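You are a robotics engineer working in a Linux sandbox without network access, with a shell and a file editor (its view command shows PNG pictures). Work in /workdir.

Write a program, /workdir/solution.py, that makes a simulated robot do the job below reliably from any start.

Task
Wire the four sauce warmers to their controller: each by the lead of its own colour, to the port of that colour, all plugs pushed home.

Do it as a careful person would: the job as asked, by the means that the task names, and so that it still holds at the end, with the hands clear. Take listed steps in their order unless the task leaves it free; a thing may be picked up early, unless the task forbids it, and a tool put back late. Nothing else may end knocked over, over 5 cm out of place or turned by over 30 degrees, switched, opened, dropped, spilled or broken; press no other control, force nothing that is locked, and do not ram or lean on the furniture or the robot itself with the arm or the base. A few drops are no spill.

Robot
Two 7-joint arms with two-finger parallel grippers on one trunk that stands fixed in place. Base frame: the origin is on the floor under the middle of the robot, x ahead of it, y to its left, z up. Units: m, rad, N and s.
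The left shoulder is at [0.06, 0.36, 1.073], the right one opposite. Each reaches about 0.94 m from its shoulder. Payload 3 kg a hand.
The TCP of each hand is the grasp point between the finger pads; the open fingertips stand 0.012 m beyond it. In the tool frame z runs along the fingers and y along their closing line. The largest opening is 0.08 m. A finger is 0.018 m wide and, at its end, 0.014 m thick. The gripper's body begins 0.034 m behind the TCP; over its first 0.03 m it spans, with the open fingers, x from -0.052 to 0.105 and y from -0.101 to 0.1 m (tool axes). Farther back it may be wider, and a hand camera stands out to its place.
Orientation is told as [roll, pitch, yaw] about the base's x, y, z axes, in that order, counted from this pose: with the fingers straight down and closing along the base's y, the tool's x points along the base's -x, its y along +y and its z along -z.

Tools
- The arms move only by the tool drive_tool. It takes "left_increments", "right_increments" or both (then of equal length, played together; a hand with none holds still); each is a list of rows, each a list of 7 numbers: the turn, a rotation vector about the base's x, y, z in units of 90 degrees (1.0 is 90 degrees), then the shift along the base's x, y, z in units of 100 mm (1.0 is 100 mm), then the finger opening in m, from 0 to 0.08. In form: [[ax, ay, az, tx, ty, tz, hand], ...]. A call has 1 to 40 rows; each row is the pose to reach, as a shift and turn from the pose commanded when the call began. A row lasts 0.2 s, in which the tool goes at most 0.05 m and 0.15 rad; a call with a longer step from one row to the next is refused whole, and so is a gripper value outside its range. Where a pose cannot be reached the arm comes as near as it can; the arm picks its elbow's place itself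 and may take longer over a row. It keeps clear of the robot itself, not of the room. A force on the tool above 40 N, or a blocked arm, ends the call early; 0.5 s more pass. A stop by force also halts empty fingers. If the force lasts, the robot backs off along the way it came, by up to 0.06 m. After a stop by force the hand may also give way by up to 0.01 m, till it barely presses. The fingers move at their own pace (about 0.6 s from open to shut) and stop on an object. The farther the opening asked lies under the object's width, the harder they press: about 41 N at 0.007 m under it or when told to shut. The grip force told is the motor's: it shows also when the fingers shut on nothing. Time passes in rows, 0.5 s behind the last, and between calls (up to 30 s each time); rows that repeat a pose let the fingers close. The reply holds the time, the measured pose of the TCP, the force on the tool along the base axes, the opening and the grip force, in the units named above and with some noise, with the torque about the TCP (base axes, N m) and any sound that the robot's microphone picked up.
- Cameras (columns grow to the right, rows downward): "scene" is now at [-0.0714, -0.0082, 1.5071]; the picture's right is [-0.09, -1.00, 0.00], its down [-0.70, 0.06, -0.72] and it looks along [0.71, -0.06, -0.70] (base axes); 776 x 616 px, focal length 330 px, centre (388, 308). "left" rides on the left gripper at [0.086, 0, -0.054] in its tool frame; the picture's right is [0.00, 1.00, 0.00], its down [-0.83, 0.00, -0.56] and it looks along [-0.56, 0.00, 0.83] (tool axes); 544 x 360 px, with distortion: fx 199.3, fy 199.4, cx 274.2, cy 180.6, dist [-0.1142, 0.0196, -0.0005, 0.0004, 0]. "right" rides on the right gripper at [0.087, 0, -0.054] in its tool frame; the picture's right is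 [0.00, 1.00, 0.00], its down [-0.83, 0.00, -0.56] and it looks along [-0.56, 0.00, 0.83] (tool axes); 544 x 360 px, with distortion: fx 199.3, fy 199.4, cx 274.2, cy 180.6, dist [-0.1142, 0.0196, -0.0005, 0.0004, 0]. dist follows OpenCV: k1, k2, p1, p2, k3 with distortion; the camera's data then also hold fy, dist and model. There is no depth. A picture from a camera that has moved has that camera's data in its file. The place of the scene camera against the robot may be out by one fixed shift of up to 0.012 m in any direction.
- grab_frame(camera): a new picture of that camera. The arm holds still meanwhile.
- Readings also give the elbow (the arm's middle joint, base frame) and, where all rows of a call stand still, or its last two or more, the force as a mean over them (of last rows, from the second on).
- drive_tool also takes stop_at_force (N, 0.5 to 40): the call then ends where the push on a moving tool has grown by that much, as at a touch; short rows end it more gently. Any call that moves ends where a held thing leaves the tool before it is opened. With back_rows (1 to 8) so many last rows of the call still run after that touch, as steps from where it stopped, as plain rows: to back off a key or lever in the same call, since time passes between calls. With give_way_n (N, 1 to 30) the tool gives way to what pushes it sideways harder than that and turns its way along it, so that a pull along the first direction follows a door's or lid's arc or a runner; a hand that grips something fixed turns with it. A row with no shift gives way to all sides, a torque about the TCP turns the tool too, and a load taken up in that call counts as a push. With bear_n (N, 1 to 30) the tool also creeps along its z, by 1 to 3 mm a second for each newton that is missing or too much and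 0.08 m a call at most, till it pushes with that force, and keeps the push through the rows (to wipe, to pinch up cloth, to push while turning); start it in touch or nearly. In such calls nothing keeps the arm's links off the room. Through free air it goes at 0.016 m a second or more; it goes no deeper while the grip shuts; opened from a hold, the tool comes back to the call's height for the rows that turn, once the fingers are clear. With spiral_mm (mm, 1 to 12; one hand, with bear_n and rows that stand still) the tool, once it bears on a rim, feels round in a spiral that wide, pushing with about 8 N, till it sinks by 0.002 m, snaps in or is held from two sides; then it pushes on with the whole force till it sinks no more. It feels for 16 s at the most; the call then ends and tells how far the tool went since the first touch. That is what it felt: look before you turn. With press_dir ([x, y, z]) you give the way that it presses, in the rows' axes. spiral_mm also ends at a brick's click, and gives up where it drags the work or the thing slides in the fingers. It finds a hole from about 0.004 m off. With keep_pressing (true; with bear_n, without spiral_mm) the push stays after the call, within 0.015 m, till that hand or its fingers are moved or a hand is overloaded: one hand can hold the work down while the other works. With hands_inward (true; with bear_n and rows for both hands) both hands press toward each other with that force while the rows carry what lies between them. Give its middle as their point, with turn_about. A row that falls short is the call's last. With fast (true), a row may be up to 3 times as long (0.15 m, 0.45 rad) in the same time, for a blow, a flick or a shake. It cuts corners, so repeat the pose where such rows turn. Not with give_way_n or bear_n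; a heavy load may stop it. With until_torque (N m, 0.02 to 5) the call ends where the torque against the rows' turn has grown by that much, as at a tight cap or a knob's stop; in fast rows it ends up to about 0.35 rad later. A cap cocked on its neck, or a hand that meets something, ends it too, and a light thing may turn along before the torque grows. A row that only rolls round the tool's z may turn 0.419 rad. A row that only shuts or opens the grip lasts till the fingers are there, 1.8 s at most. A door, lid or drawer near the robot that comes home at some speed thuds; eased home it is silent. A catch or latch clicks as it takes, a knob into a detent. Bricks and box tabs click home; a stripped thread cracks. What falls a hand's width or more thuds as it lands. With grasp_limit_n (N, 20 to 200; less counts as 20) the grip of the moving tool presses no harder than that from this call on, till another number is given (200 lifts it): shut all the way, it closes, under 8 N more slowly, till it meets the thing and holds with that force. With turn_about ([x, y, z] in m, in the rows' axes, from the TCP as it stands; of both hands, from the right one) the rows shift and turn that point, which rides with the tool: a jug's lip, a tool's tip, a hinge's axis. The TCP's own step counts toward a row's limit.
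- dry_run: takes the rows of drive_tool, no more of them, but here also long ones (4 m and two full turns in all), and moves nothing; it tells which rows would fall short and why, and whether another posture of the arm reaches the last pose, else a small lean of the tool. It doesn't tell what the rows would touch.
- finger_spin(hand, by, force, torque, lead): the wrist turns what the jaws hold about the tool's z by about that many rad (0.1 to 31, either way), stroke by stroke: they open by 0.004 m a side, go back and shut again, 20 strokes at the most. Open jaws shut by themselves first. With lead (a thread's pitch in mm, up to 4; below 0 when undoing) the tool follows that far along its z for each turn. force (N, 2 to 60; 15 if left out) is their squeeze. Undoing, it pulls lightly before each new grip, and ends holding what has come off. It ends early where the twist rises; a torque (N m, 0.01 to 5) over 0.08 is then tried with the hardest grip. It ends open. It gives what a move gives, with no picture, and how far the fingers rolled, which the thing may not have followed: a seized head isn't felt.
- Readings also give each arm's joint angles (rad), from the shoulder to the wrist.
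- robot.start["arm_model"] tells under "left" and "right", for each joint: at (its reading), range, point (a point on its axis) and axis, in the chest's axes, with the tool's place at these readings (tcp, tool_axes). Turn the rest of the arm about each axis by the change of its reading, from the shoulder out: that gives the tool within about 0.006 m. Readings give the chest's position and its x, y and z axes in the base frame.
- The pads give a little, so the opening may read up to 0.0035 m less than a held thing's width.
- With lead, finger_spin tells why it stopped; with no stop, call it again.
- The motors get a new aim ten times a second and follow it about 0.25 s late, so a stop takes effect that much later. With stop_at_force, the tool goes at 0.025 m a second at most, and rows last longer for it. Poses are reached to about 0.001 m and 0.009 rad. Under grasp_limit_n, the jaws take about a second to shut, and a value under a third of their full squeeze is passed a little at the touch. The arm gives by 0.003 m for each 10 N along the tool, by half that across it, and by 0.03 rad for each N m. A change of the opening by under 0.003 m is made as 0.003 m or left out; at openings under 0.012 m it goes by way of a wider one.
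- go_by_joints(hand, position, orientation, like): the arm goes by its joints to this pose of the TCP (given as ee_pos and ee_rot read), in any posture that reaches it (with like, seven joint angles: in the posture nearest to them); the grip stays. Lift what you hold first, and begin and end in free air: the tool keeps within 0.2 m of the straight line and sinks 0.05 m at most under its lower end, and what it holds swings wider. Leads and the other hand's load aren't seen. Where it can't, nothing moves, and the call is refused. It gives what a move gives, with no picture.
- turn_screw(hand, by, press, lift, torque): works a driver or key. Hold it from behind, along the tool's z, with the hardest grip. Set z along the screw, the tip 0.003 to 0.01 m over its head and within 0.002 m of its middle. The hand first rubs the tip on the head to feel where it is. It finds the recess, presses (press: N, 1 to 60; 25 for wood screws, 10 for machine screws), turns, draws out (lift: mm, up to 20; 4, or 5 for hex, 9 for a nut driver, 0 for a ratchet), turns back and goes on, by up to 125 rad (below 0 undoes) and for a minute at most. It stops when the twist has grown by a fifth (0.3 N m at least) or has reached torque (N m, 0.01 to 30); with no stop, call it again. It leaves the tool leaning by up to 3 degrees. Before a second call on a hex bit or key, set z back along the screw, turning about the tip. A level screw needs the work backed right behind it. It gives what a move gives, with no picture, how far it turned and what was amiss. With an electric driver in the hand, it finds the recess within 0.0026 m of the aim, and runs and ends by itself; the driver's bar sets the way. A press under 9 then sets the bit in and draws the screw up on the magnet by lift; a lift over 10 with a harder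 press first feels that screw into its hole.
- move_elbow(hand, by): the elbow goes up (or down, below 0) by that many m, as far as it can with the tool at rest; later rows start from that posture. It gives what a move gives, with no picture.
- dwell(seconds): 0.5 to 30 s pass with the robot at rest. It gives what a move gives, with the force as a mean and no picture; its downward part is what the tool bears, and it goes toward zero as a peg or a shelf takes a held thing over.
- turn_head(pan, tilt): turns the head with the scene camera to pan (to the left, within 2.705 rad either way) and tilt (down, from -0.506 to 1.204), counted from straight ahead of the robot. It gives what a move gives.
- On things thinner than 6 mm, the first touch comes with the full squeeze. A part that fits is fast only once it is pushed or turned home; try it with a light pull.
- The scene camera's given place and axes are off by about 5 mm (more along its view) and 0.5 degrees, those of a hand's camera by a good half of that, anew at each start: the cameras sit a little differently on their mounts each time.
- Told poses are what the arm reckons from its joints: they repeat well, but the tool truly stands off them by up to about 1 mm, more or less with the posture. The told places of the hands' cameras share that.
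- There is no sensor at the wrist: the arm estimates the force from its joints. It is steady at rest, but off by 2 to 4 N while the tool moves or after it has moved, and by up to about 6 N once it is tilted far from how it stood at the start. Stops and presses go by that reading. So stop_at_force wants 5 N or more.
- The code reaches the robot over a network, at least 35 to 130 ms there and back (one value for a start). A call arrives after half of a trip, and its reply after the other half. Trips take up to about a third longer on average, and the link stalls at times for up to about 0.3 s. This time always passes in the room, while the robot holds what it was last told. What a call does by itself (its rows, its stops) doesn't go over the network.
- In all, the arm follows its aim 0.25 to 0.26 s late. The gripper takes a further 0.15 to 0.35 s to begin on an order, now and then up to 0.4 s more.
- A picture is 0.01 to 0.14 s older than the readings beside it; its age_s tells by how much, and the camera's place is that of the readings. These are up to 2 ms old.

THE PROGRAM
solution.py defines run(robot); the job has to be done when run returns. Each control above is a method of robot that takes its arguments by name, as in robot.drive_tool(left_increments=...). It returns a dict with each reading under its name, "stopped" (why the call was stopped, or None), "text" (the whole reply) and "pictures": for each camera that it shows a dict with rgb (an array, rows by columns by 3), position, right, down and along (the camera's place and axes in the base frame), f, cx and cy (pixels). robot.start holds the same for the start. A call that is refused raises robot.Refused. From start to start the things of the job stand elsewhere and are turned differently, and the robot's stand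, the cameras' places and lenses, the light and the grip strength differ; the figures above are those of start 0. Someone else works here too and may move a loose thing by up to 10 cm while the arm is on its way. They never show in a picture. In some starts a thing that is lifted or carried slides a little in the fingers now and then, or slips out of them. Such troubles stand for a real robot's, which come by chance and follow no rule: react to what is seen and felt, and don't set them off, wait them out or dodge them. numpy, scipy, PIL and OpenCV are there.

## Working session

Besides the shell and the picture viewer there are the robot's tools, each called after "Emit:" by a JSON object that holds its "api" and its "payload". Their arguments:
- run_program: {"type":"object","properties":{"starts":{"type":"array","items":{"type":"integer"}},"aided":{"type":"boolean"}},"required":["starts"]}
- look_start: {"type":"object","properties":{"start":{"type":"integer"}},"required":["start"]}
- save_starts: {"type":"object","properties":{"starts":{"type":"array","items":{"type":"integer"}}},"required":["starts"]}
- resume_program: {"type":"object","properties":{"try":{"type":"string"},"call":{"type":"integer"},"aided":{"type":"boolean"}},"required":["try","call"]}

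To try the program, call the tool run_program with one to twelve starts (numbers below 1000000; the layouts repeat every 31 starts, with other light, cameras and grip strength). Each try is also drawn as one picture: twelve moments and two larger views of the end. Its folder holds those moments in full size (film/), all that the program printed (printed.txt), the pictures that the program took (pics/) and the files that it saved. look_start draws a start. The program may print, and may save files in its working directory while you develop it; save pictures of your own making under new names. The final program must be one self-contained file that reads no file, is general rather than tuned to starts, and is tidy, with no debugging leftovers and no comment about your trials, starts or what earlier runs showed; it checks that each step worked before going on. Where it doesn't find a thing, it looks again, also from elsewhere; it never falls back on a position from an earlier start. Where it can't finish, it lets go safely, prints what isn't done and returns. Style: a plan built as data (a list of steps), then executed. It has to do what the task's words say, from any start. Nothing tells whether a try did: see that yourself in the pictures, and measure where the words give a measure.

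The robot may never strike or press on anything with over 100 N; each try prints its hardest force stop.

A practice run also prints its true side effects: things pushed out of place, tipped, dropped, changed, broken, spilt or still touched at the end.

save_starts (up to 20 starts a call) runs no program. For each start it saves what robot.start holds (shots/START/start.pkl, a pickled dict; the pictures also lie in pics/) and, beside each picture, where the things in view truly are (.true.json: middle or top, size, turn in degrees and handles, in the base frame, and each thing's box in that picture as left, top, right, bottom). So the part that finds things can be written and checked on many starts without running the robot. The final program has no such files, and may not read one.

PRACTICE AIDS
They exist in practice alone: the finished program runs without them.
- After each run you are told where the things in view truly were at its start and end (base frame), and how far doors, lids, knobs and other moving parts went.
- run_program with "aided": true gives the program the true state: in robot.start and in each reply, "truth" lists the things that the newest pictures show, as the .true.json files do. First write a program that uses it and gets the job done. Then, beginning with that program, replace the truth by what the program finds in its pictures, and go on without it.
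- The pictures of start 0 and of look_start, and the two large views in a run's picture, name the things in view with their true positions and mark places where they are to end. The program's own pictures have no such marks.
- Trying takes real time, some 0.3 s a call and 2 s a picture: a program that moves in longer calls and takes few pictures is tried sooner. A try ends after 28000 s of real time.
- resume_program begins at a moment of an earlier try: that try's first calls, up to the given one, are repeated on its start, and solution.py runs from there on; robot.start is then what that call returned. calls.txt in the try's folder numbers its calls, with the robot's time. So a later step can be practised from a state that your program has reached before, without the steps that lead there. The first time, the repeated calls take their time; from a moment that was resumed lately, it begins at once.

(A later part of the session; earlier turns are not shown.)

Emit:
{"api": "run_program", "payload": {"starts": [22,5,16,19,23,29,30,4,21], "aided": true}}

```text
start 22: the program ran to its end; ended at 236 s after 98 calls; force stops 0; side effects: none; picture: runs/036_start22/film.png
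truly, at the start (base frame, m): red lead middle [0.619, -0.157, 0.742]; red plug middle [0.602, -0.007, 0.746], turned -77.0 degrees; red plug middle [0.646, -0.008, 0.746], turned 2.0 degrees; yellow lead middle [0.63, 0.284, 0.744]; yellow plug middle [0.55, 0.158, 0.746], turned 7.0 degrees; yellow plug middle [0.588, 0.137, 0.746], turned -8.0 degrees; green lead middle [0.691, -0.294, 0.742]; green plug middle [0.659, -0.147, 0.746], turned -152.0 degrees; green plug middle [0.703, -0.144, 0.746], turned 3.0 degrees; blue lead middle [0.653, 0.268, 0.744]; blue plug middle [0.666, 0.116, 0.746], turned -82.0 degrees; blue plug middle [0.705, 0.13, 0.746], turned 54.0 degrees; gravy warmer middle [0.783, 0.328, 0.808], turned -85.0 degrees; curry warmer middle [0.812, 0.175, 0.808], turned -83.0 degrees; pesto warmer middle [0.806, -0.193, 0.808], turned -95.0 degrees
truly, at the end (base frame, m): red lead middle [0.662, -0.478, 0.744]; red plug middle [0.676, -0.636, 0.749], turned 87.0 degrees; red plug middle [0.582, -0.608, 0.746], turned -37.0 degrees; yellow lead middle [0.656, 0.474, 0.743]; yellow plug middle [0.677, 0.623, 0.749], turned 97.0 degrees; yellow plug middle [0.585, 0.617, 0.746], turned 11.0 degrees; green lead middle [0.691, -0.294, 0.742]; green plug middle [0.659, -0.147, 0.746], turned -86.0 degrees; green plug middle [0.703, -0.144, 0.746], turned 38.0 degrees; blue lead middle [0.617, 0.293, 0.742]; blue plug middle [0.668, 0.141, 0.746], turned 116.0 degrees; blue plug middle [0.684, 0.174, 0.746], turned -21.0 degrees; pesto warmer middle [0.806, -0.193, 0.808], turned -95.0 degrees; curry warmer middle [0.812, 0.175, 0.808], turned -83.0 degrees; gravy warmer middle [0.783, 0.328, 0.808], turned -85.0 degrees; warmer controller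 middle [0.799, -0.007, 0.771], turned -92.0 degrees

start 5: the program ran to its end; ended at 239 s after 98 calls; force stops 0; side effects: none; picture: runs/036_start5/film.png
truly, at the start (base frame, m): red lead middle [0.599, -0.232, 0.743]; red plug middle [0.594, -0.072, 0.746], turned 36.0 degrees; red plug middle [0.623, -0.095, 0.746], turned 9.0 degrees; yellow lead middle [0.641, 0.227, 0.742]; yellow plug middle [0.695, 0.085, 0.746], turned 121.0 degrees; yellow plug middle [0.733, 0.108, 0.746], turned -174.0 degrees; green lead middle [0.662, -0.169, 0.743]; green plug middle [0.671, -0.02, 0.746], turned -177.0 degrees; green plug middle [0.715, -0.027, 0.746], turned 129.0 degrees; blue lead middle [0.668, 0.318, 0.743]; blue plug middle [0.67, 0.16, 0.748], turned 1.0 degrees; blue plug middle [0.725, 0.183, 0.746], turned -97.0 degrees; pesto warmer middle [0.829, -0.082, 0.808], turned -88.0 degrees; cream warmer middle [0.869, -0.267, 0.808], turned -107.0 degrees; curry warmer middle [0.837, 0.284, 0.808], turned -83.0 degrees
truly, at the end (base frame, m): red lead middle [0.701, -0.379, 0.743]; red plug middle [0.728, -0.537, 0.749], turned 89.0 degrees; red plug middle [0.635, -0.512, 0.746], turned 180.0 degrees; yellow lead middle [0.69, 0.558, 0.743]; yellow plug middle [0.729, 0.722, 0.75], turned 91.0 degrees; yellow plug middle [0.621, 0.683, 0.746], turned 0.0 degrees; green lead middle [0.663, -0.173, 0.742]; green plug middle [0.67, -0.027, 0.746], turned -60.0 degrees; green plug middle [0.715, -0.027, 0.746], turned 39.0 degrees; blue lead middle [0.667, 0.327, 0.742]; blue plug middle [0.706, 0.192, 0.746], turned -100.0 degrees; blue plug middle [0.725, 0.183, 0.746], turned 97.0 degrees; curry warmer middle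 [0.837, 0.284, 0.808], turned -83.0 degrees; pesto warmer middle [0.829, -0.082, 0.808], turned -88.0 degrees; warmer controller middle [0.846, 0.098, 0.771], turned -85.0 degrees; cream warmer middle [0.869, -0.267, 0.808], turned -107.0 degrees

start 16: the program ran to its end; ended at 393 s after 153 calls; force stops 0; side effects: none; picture: runs/036_start16/film.png
truly, at the start (base frame, m): red lead middle [0.603, -0.103, 0.755]; red plug middle [0.616, 0.041, 0.746], turned -3.0 degrees; red plug middle [0.653, 0.04, 0.746], turned -22.0 degrees; yellow lead middle [0.587, 0.348, 0.743]; yellow plug middle [0.532, 0.206, 0.746], turned 118.0 degrees; yellow plug middle [0.575, 0.197, 0.746], turned -114.0 degrees; green lead middle [0.681, -0.218, 0.742]; green plug middle [0.644, -0.073, 0.746], turned -122.0 degrees; green plug middle [0.686, -0.067, 0.746], turned 117.0 degrees; blue lead middle [0.629, 0.297, 0.743]; blue plug middle [0.633, 0.15, 0.746], turned -163.0 degrees; blue plug middle [0.677, 0.151, 0.746], turned 175.0 degrees; pesto warmer middle [0.8, -0.139, 0.808], turned -96.0 degrees; cream warmer middle [0.809, -0.29, 0.808], turned -102.0 degrees; curry warmer middle [0.841, 0.226, 0.808], turned -84.0 degrees; warmer controller middle [0.781, 0.044, 0.771], turned -92.0 degrees
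truly, at the end (base frame, m): red lead middle [0.662, -0.432, 0.743]; red plug middle [0.672, -0.586, 0.746], turned 97.0 degrees; red plug middle [0.601, -0.567, 0.746], turned -21.0 degrees; yellow lead middle [0.679, 0.569, 0.75]; yellow plug middle [0.552, 0.645, 0.751], turned 55.0 degrees; yellow plug middle [0.672, 0.685, 0.748], turned 146.0 degrees; green lead middle [0.681, -0.218, 0.742]; green plug middle [0.644, -0.073, 0.746], turned -76.0 degrees; green plug middle [0.686, -0.067, 0.746], turned 0.0 degrees; blue lead middle [0.512, 0.537, 0.738]; blue plug middle [0.617, 0.686, 0.746], turned 21.0 degrees; blue plug middle [0.665, 0.438, 0.746], turned 52.0 degrees; pesto warmer middle [0.8, -0.139, 0.808], turned -96.0 degrees; cream warmer middle [0.809, -0.29, 0.808], turned -102.0 degrees; curry warmer middle [0.841, 0.226, 0.808], turned -84.0 degrees; warmer controller middle [0.781, 0.044, 0.771], turned -92.0 degrees

start 19: the program ran to its end; ended at 253 s after 103 calls; force stops 0; side effects: none; picture: runs/036_start19/film.png
truly, at the start (base frame, m): red lead middle [0.571, -0.348, 0.742]; red plug middle [0.545, -0.199, 0.746], turned -73.0 degrees; red plug middle [0.589, -0.198, 0.746], turned 6.0 degrees; yellow lead middle [0.609, 0.226, 0.743]; yellow plug middle [0.558, 0.084, 0.746], turned 155.0 degrees; yellow plug middle [0.6, 0.076, 0.746], turned 106.0 degrees; green lead middle [0.693, -0.332, 0.742]; green plug middle [0.639, -0.191, 0.746], turned -143.0 degrees; green plug middle [0.682, -0.181, 0.746], turned 13.0 degrees; blue lead middle [0.67, 0.249, 0.743]; blue plug middle [0.67, 0.101, 0.746], turned -19.0 degrees; blue plug middle [0.712, 0.103, 0.746], turned 28.0 degrees; pesto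 warmer middle [0.866, -0.247, 0.808], turned -93.0 degrees; cream warmer middle [0.853, -0.386, 0.808], turned -86.0 degrees; curry warmer middle [0.839, 0.138, 0.808], turned -95.0 degrees; gravy warmer middle [0.832, 0.281, 0.808], turned -84.0 degrees
truly, at the end (base frame, m): red lead middle [0.664, -0.524, 0.744]; red plug middle [0.677, -0.681, 0.749], turned 87.0 degrees; red plug middle [0.583, -0.655, 0.746], turned -29.0 degrees; yellow lead middle [0.566, 0.51, 0.746]; yellow plug middle [0.676, 0.584, 0.75], turned 71.0 degrees; yellow plug middle [0.591, 0.487, 0.747], turned -29.0 degrees; green lead middle [0.693, -0.332, 0.742]; green plug middle [0.639, -0.191, 0.746], turned -90.0 degrees; green plug middle [0.682, -0.181, 0.746], turned 13.0 degrees; blue lead middle [0.636, 0.463, 0.743]; blue plug middle [0.633, 0.323, 0.746], turned 7.0 degrees; blue plug middle [0.662, 0.308, 0.746], turned 23.0 degrees; gravy warmer middle [0.832, 0.281, 0.808], turned -84.0 degrees; curry warmer middle [0.839, 0.138, 0.808], turned -95.0 degrees; pesto warmer middle [0.866, -0.247, 0.808], turned -93.0 degrees; warmer controller middle [0.84, -0.05, 0.771], turned -92.0 degrees

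start 23: the program ran to its end; ended at 251 s after 109 calls; force stops 0; side effects: none; picture: runs/036_start23/film.png
truly, at the start (base frame, m): red lead middle [0.568, -0.162, 0.743]; red plug middle [0.552, -0.009, 0.746], turned 82.0 degrees; red plug middle [0.593, -0.018, 0.746], turned 61.0 degrees; yellow lead middle [0.617, 0.323, 0.742]; yellow plug middle [0.55, 0.187, 0.746], turned 158.0 degrees; yellow plug middle [0.592, 0.174, 0.746], turned 74.0 degrees; green lead middle [0.625, -0.173, 0.743]; green plug middle [0.635, -0.027, 0.746], turned -171.0 degrees; green plug middle [0.677, -0.028, 0.746], turned 154.0 degrees; blue lead middle [0.555, 0.207, 0.744]; blue plug middle [0.587, 0.061, 0.746], turned -66.0 degrees; blue plug middle [0.628, 0.079, 0.746], turned -66.0 degrees; curry warmer middle [0.77, 0.185, 0.808], turned -86.0 degrees; gravy warmer middle [0.791, 0.345, 0.808], turned -68.0 degrees; warmer controller middle [0.779, 0.003, 0.771], turned -90.0 degrees; cream warmer middle [0.8, -0.327, 0.808], turned -83.0 degrees
truly, at the end (base frame, m): red lead middle [0.797, -0.493, 0.744]; red plug middle [0.689, -0.606, 0.746], turned 68.0 degrees; red plug middle [0.772, -0.626, 0.749], turned 92.0 degrees; yellow lead middle [0.755, 0.515, 0.744]; yellow plug middle [0.668, 0.654, 0.746], turned 148.0 degrees; yellow plug middle [0.769, 0.635, 0.749], turned 76.0 degrees; green lead middle [0.627, -0.177, 0.742]; green plug middle [0.625, -0.033, 0.746], turned -76.0 degrees; green plug middle [0.677, -0.028, 0.746], turned 60.0 degrees; blue lead middle [0.643, 0.266, 0.743]; blue plug middle [0.59, 0.132, 0.746], turned -103.0 degrees; blue plug middle [0.65, 0.112, 0.746], turned -57.0 degrees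; curry warmer middle [0.77, 0.185, 0.808], turned -86.0 degrees; pesto warmer middle [0.812, -0.178, 0.808], turned -84.0 degrees; cream warmer middle [0.8, -0.327, 0.808], turned -83.0 degrees; gravy warmer middle [0.791, 0.345, 0.808], turned -68.0 degrees

start 29: the program ran to its end; ended at 248 s after 98 calls; force stops 0; side effects: none; picture: runs/036_start29/film.png
truly, at the start (base frame, m): red lead middle [0.572, -0.196, 0.742]; red plug middle [0.579, -0.045, 0.746], turned -86.0 degrees; red plug middle [0.622, -0.054, 0.746], turned -7.0 degrees; yellow lead middle [0.651, 0.236, 0.743]; yellow plug middle [0.545, 0.124, 0.746], turned 128.0 degrees; yellow plug middle [0.585, 0.103, 0.746], turned -108.0 degrees; green lead middle [0.662, -0.364, 0.742]; green plug middle [0.647, -0.214, 0.746], turned -158.0 degrees; green plug middle [0.691, -0.216, 0.746], turned -3.0 degrees; blue lead middle [0.696, 0.135, 0.743]; blue plug middle [0.676, -0.015, 0.746], turned 1.0 degrees; blue plug middle [0.719, -0.012, 0.746], turned -14.0 degrees; curry warmer middle [0.792, 0.132, 0.808], turned -90.0 degrees; gravy warmer middle [0.838, 0.293, 0.808], turned -79.0 degrees; warmer controller middle [0.804, -0.045, 0.771], turned -90.0 degrees
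truly, at the end (base frame, m): red lead middle [0.661, -0.521, 0.744]; red plug middle [0.677, -0.674, 0.749], turned 86.0 degrees; red plug middle [0.581, -0.655, 0.746], turned 177.0 degrees; yellow lead middle [0.656, 0.429, 0.743]; yellow plug middle [0.677, 0.585, 0.749], turned 97.0 degrees; yellow plug middle [0.586, 0.565, 0.746], turned -152.0 degrees; green lead middle [0.662, -0.364, 0.742]; green plug middle [0.647, -0.214, 0.746], turned -115.0 degrees; green plug middle [0.691, -0.216, 0.746], turned 19.0 degrees; blue lead middle [0.674, 0.142, 0.742]; blue plug middle [0.67, -0.001, 0.746], turned -113.0 degrees; blue plug middle [0.719, -0.01, 0.746], turned 99.0 degrees; curry warmer middle [0.792, 0.132, 0.808], turned -90.0 degrees; pesto warmer middle [0.814, -0.23, 0.808], turned -89.0 degrees; gravy warmer middle [0.838, 0.293, 0.808], turned -79.0 degrees; warmer controller middle [0.804, -0.045, 0.771], turned -90.0 degrees

start 30: the program ran to its end; ended at 250 s after 102 calls; force stops 0; side effects: none; picture: runs/036_start30/film.png
truly, at the start (base frame, m): red lead middle [0.553, -0.09, 0.754]; red plug middle [0.525, 0.058, 0.746], turned 7.0 degrees; red plug middle [0.55, 0.056, 0.746], turned 4.0 degrees; yellow lead middle [0.501, 0.35, 0.736]; yellow plug middle [0.563, 0.213, 0.746], turned -110.0 degrees; yellow plug middle [0.6, 0.236, 0.746], turned -140.0 degrees; green lead middle [0.583, -0.084, 0.745]; green plug middle [0.632, 0.059, 0.746], turned 63.0 degrees; green plug middle [0.669, 0.038, 0.746], turned 9.0 degrees; blue lead middle [0.708, 0.367, 0.742]; blue plug middle [0.687, 0.217, 0.746], turned -168.0 degrees; blue plug middle [0.731, 0.217, 0.746], turned -29.0 degrees; pesto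 warmer middle [0.809, -0.132, 0.808], turned -91.0 degrees; cream warmer middle [0.857, -0.286, 0.808], turned -96.0 degrees; curry warmer middle [0.857, 0.235, 0.808], turned -93.0 degrees; warmer controller middle [0.832, 0.051, 0.771], turned -94.0 degrees
truly, at the end (base frame, m): red lead middle [0.673, -0.417, 0.744]; red plug middle [0.568, -0.529, 0.746], turned 58.0 degrees; red plug middle [0.673, -0.577, 0.746], turned -57.0 degrees; yellow lead middle [0.658, 0.534, 0.744]; yellow plug middle [0.678, 0.686, 0.749], turned 94.0 degrees; yellow plug middle [0.584, 0.673, 0.746], turned -160.0 degrees; green lead middle [0.607, -0.094, 0.742]; green plug middle [0.633, 0.058, 0.746], turned 143.0 degrees; green plug middle [0.669, 0.038, 0.746], turned -87.0 degrees; blue lead middle [0.708, 0.367, 0.742]; blue plug middle [0.687, 0.217, 0.746], turned 101.0 degrees; blue plug middle [0.731, 0.217, 0.746], turned -20.0 degrees; pesto warmer middle [0.809, -0.132, 0.808], turned -91.0 degrees; curry warmer middle [0.857, 0.235, 0.808], turned -93.0 degrees; cream warmer middle [0.857, -0.286, 0.808], turned -96.0 degrees; warmer controller middle [0.832, 0.051, 0.771], turned -94.0 degrees

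start 4: the program ran to its end; ended at 236 s after 98 calls; force stops 0; side effects: none; picture: runs/036_start4/film.png
truly, at the start (base frame, m): red lead middle [0.574, -0.278, 0.742]; red plug middle [0.542, -0.131, 0.746], turned 75.0 degrees; red plug middle [0.584, -0.129, 0.746], turned 2.0 degrees; yellow lead middle [0.605, 0.265, 0.742]; yellow plug middle [0.538, 0.13, 0.746], turned 163.0 degrees; yellow plug middle [0.58, 0.116, 0.746], turned -53.0 degrees; green lead middle [0.615, -0.265, 0.744]; green plug middle [0.646, -0.117, 0.746], turned 60.0 degrees; green plug middle [0.682, -0.132, 0.746], turned -27.0 degrees; blue lead middle [0.707, 0.114, 0.742]; blue plug middle [0.634, -0.013, 0.746], turned -117.0 degrees; blue plug middle [0.673, -0.033, 0.746], turned -117.0 degrees; curry warmer middle [0.833, 0.199, 0.808], turned -88.0 degrees; gravy warmer middle [0.853, 0.347, 0.808], turned -77.0 degrees; pesto warmer middle [0.843, -0.186, 0.808], turned -90.0 degrees
truly, at the end (base frame, m): red lead middle [0.663, -0.472, 0.743]; red plug middle [0.678, -0.63, 0.75], turned 88.0 degrees; red plug middle [0.58, -0.6, 0.746], turned -139.0 degrees; yellow lead middle [0.66, 0.476, 0.743]; yellow plug middle [0.677, 0.632, 0.749], turned 95.0 degrees; yellow plug middle [0.587, 0.611, 0.746], turned -165.0 degrees; green lead middle [0.628, -0.269, 0.742]; green plug middle [0.645, -0.118, 0.746], turned 95.0 degrees; green plug middle [0.682, -0.131, 0.746], turned -62.0 degrees; blue lead middle [0.707, 0.114, 0.742]; blue plug middle [0.634, -0.013, 0.746], turned -117.0 degrees; blue plug middle [0.673, -0.033, 0.746], turned -117.0 degrees; curry warmer middle [0.833, 0.199, 0.808], turned -88.0 degrees; pesto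 warmer middle [0.843, -0.186, 0.808], turned -90.0 degrees; gravy warmer middle [0.853, 0.347, 0.808], turned -77.0 degrees; warmer controller middle [0.82, 0.006, 0.771], turned -86.0 degrees

start 21: the program ran to its end; ended at 242 s after 97 calls; force stops 0; side effects: none; picture: runs/036_start21/film.png
truly, at the start (base frame, m): red lead middle [0.638, -0.122, 0.742]; red plug middle [0.67, 0.0, 0.746], turned 175.0 degrees; red plug middle [0.714, 0.009, 0.746], turned 71.0 degrees; yellow lead middle [0.667, 0.307, 0.742]; yellow plug middle [0.658, 0.156, 0.747], turned -88.0 degrees; yellow plug middle [0.7, 0.159, 0.746], turned 175.0 degrees; green lead middle [0.661, -0.138, 0.744]; green plug middle [0.589, -0.011, 0.746], turned 99.0 degrees; green plug middle [0.627, 0.011, 0.746], turned 150.0 degrees; blue lead middle [0.617, 0.215, 0.742]; blue plug middle [0.67, 0.074, 0.746], turned 166.0 degrees; blue plug middle [0.708, 0.095, 0.746], turned 143.0 degrees; curry warmer middle [0.835, 0.184, 0.808], turned -88.0 degrees; gravy warmer middle [0.825, 0.336, 0.808], turned -92.0 degrees; pesto warmer middle [0.805, -0.183, 0.808], turned -87.0 degrees; warmer controller middle [0.839, -0.002, 0.771], turned -95.0 degrees
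truly, at the end (base frame, m): red lead middle [0.687, -0.494, 0.743]; red plug middle [0.679, -0.628, 0.748], turned 70.0 degrees; red plug middle [0.568, -0.607, 0.746], turned -142.0 degrees; yellow lead middle [0.665, 0.479, 0.743]; yellow plug middle [0.681, 0.635, 0.749], turned 95.0 degrees; yellow plug middle [0.593, 0.614, 0.746], turned -171.0 degrees; green lead middle [0.595, -0.152, 0.743]; green plug middle [0.586, -0.012, 0.746], turned 100.0 degrees; green plug middle [0.616, 0.003, 0.746], turned 71.0 degrees; blue lead middle [0.617, 0.215, 0.742]; blue plug middle [0.67, 0.074, 0.746], turned 166.0 degrees; blue plug middle [0.708, 0.095, 0.746], turned 33.0 degrees; pesto warmer middle [0.805, -0.183, 0.808], turned -87.0 degrees; curry warmer middle [0.835, 0.184, 0.808], turned -88.0 degrees; gravy warmer middle [0.825, 0.336, 0.808], turned -92.0 degrees; cream warmer middle [0.838, -0.327, 0.808], turned -91.0 degrees
```

```bash
cd /workdir/dev; wc -l *.py; cat build.sh notes.sh; ls ../runs | tail -15
```

```text
    39 base.py
    19 e1.py
    26 e2.py
    15 e3.py
    35 e4.py
    11 e5.py
    29 e6.py
     9 e_aside.py
     5 e_conn.py
     8 e_over.py
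    26 e_push.py
    14 e_res.py
    20 e_ring.py
    27 e_tmp.py
     4 ed.py
    31 geo.py
    12 ls_truth.py
    16 mont.py
   132 p0_head.py
   428 p1_vision.py
   177 p2_plugs.py
   171 p3_space.py
   161 p4_arm.py
   347 p5_bench.py
   675 p6_job.py
    26 seq.py
     9 t1.py
    14 t2.py
    39 t3.py
    26 t4.py
    18 t5.py
    18 t6.py
    16 t7.py
    18 t8.py
    13 t_aside.py
    25 t_bench.py
    63 t_common.py
    31 t_cross.py
    13 t_end.py
    24 t_held_data.py
    15 t_held_show.py
    30 t_hold.py
    12 t_layouts.py
    12 t_moves.py
     7 t_pics.py
    24 t_push.py
    14 t_replay.py
    10 t_runs.py
    15 t_seat.py
    17 t_slip.py
    21 t_stat.py
    10 t_tags.py
   125 t_tmp.py
    30 t_top.py
    29 t_trace.py
    20 top.py
    26 x_log.py
    29 x_tail.py
  3236 total
#!/bin/bash
cd /workdir/dev
P="p0_head.py p1_vision.py p2_plugs.py p3_space.py p4_arm.py p5_bench.py p6_job.py"
if [ "$1" = final ]; then cat $P | grep -v '^ *note(' > ../solution.py; else cat $P x_log.py x_tail.py $2 > ../solution.py; fi
cd ..; python3 -m py_compile solution.py; python3 -m pyflakes solution.py 2>/dev/null; wc -l solution.py
#!/bin/bash
# notes.sh run [regex-to-drop]
grep -v "^  #" /workdir/runs/$1/log.txt | grep -v "^   " | grep -Ev "^(box|carry|hover|hold|probe|slip|STEP (cal|surv|feel)|table${2:+|$2})" | sed -E 's/ 747\.[0-9]\]/]/g; s/ p-?[0-9]+\.[0-9]//g; s/\.[0-9] / /g; s/\.[0-9]\]/]/g; s/  +/ /g; s/\[ /[/g' | cut -c1-190
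033_start9
034_start28
035_start1
035_start17
035_start22
035_start7
036_start16
036_start19
036_start21
036_start22
036_start23
036_start29
036_start30
036_start4
036_start5
```

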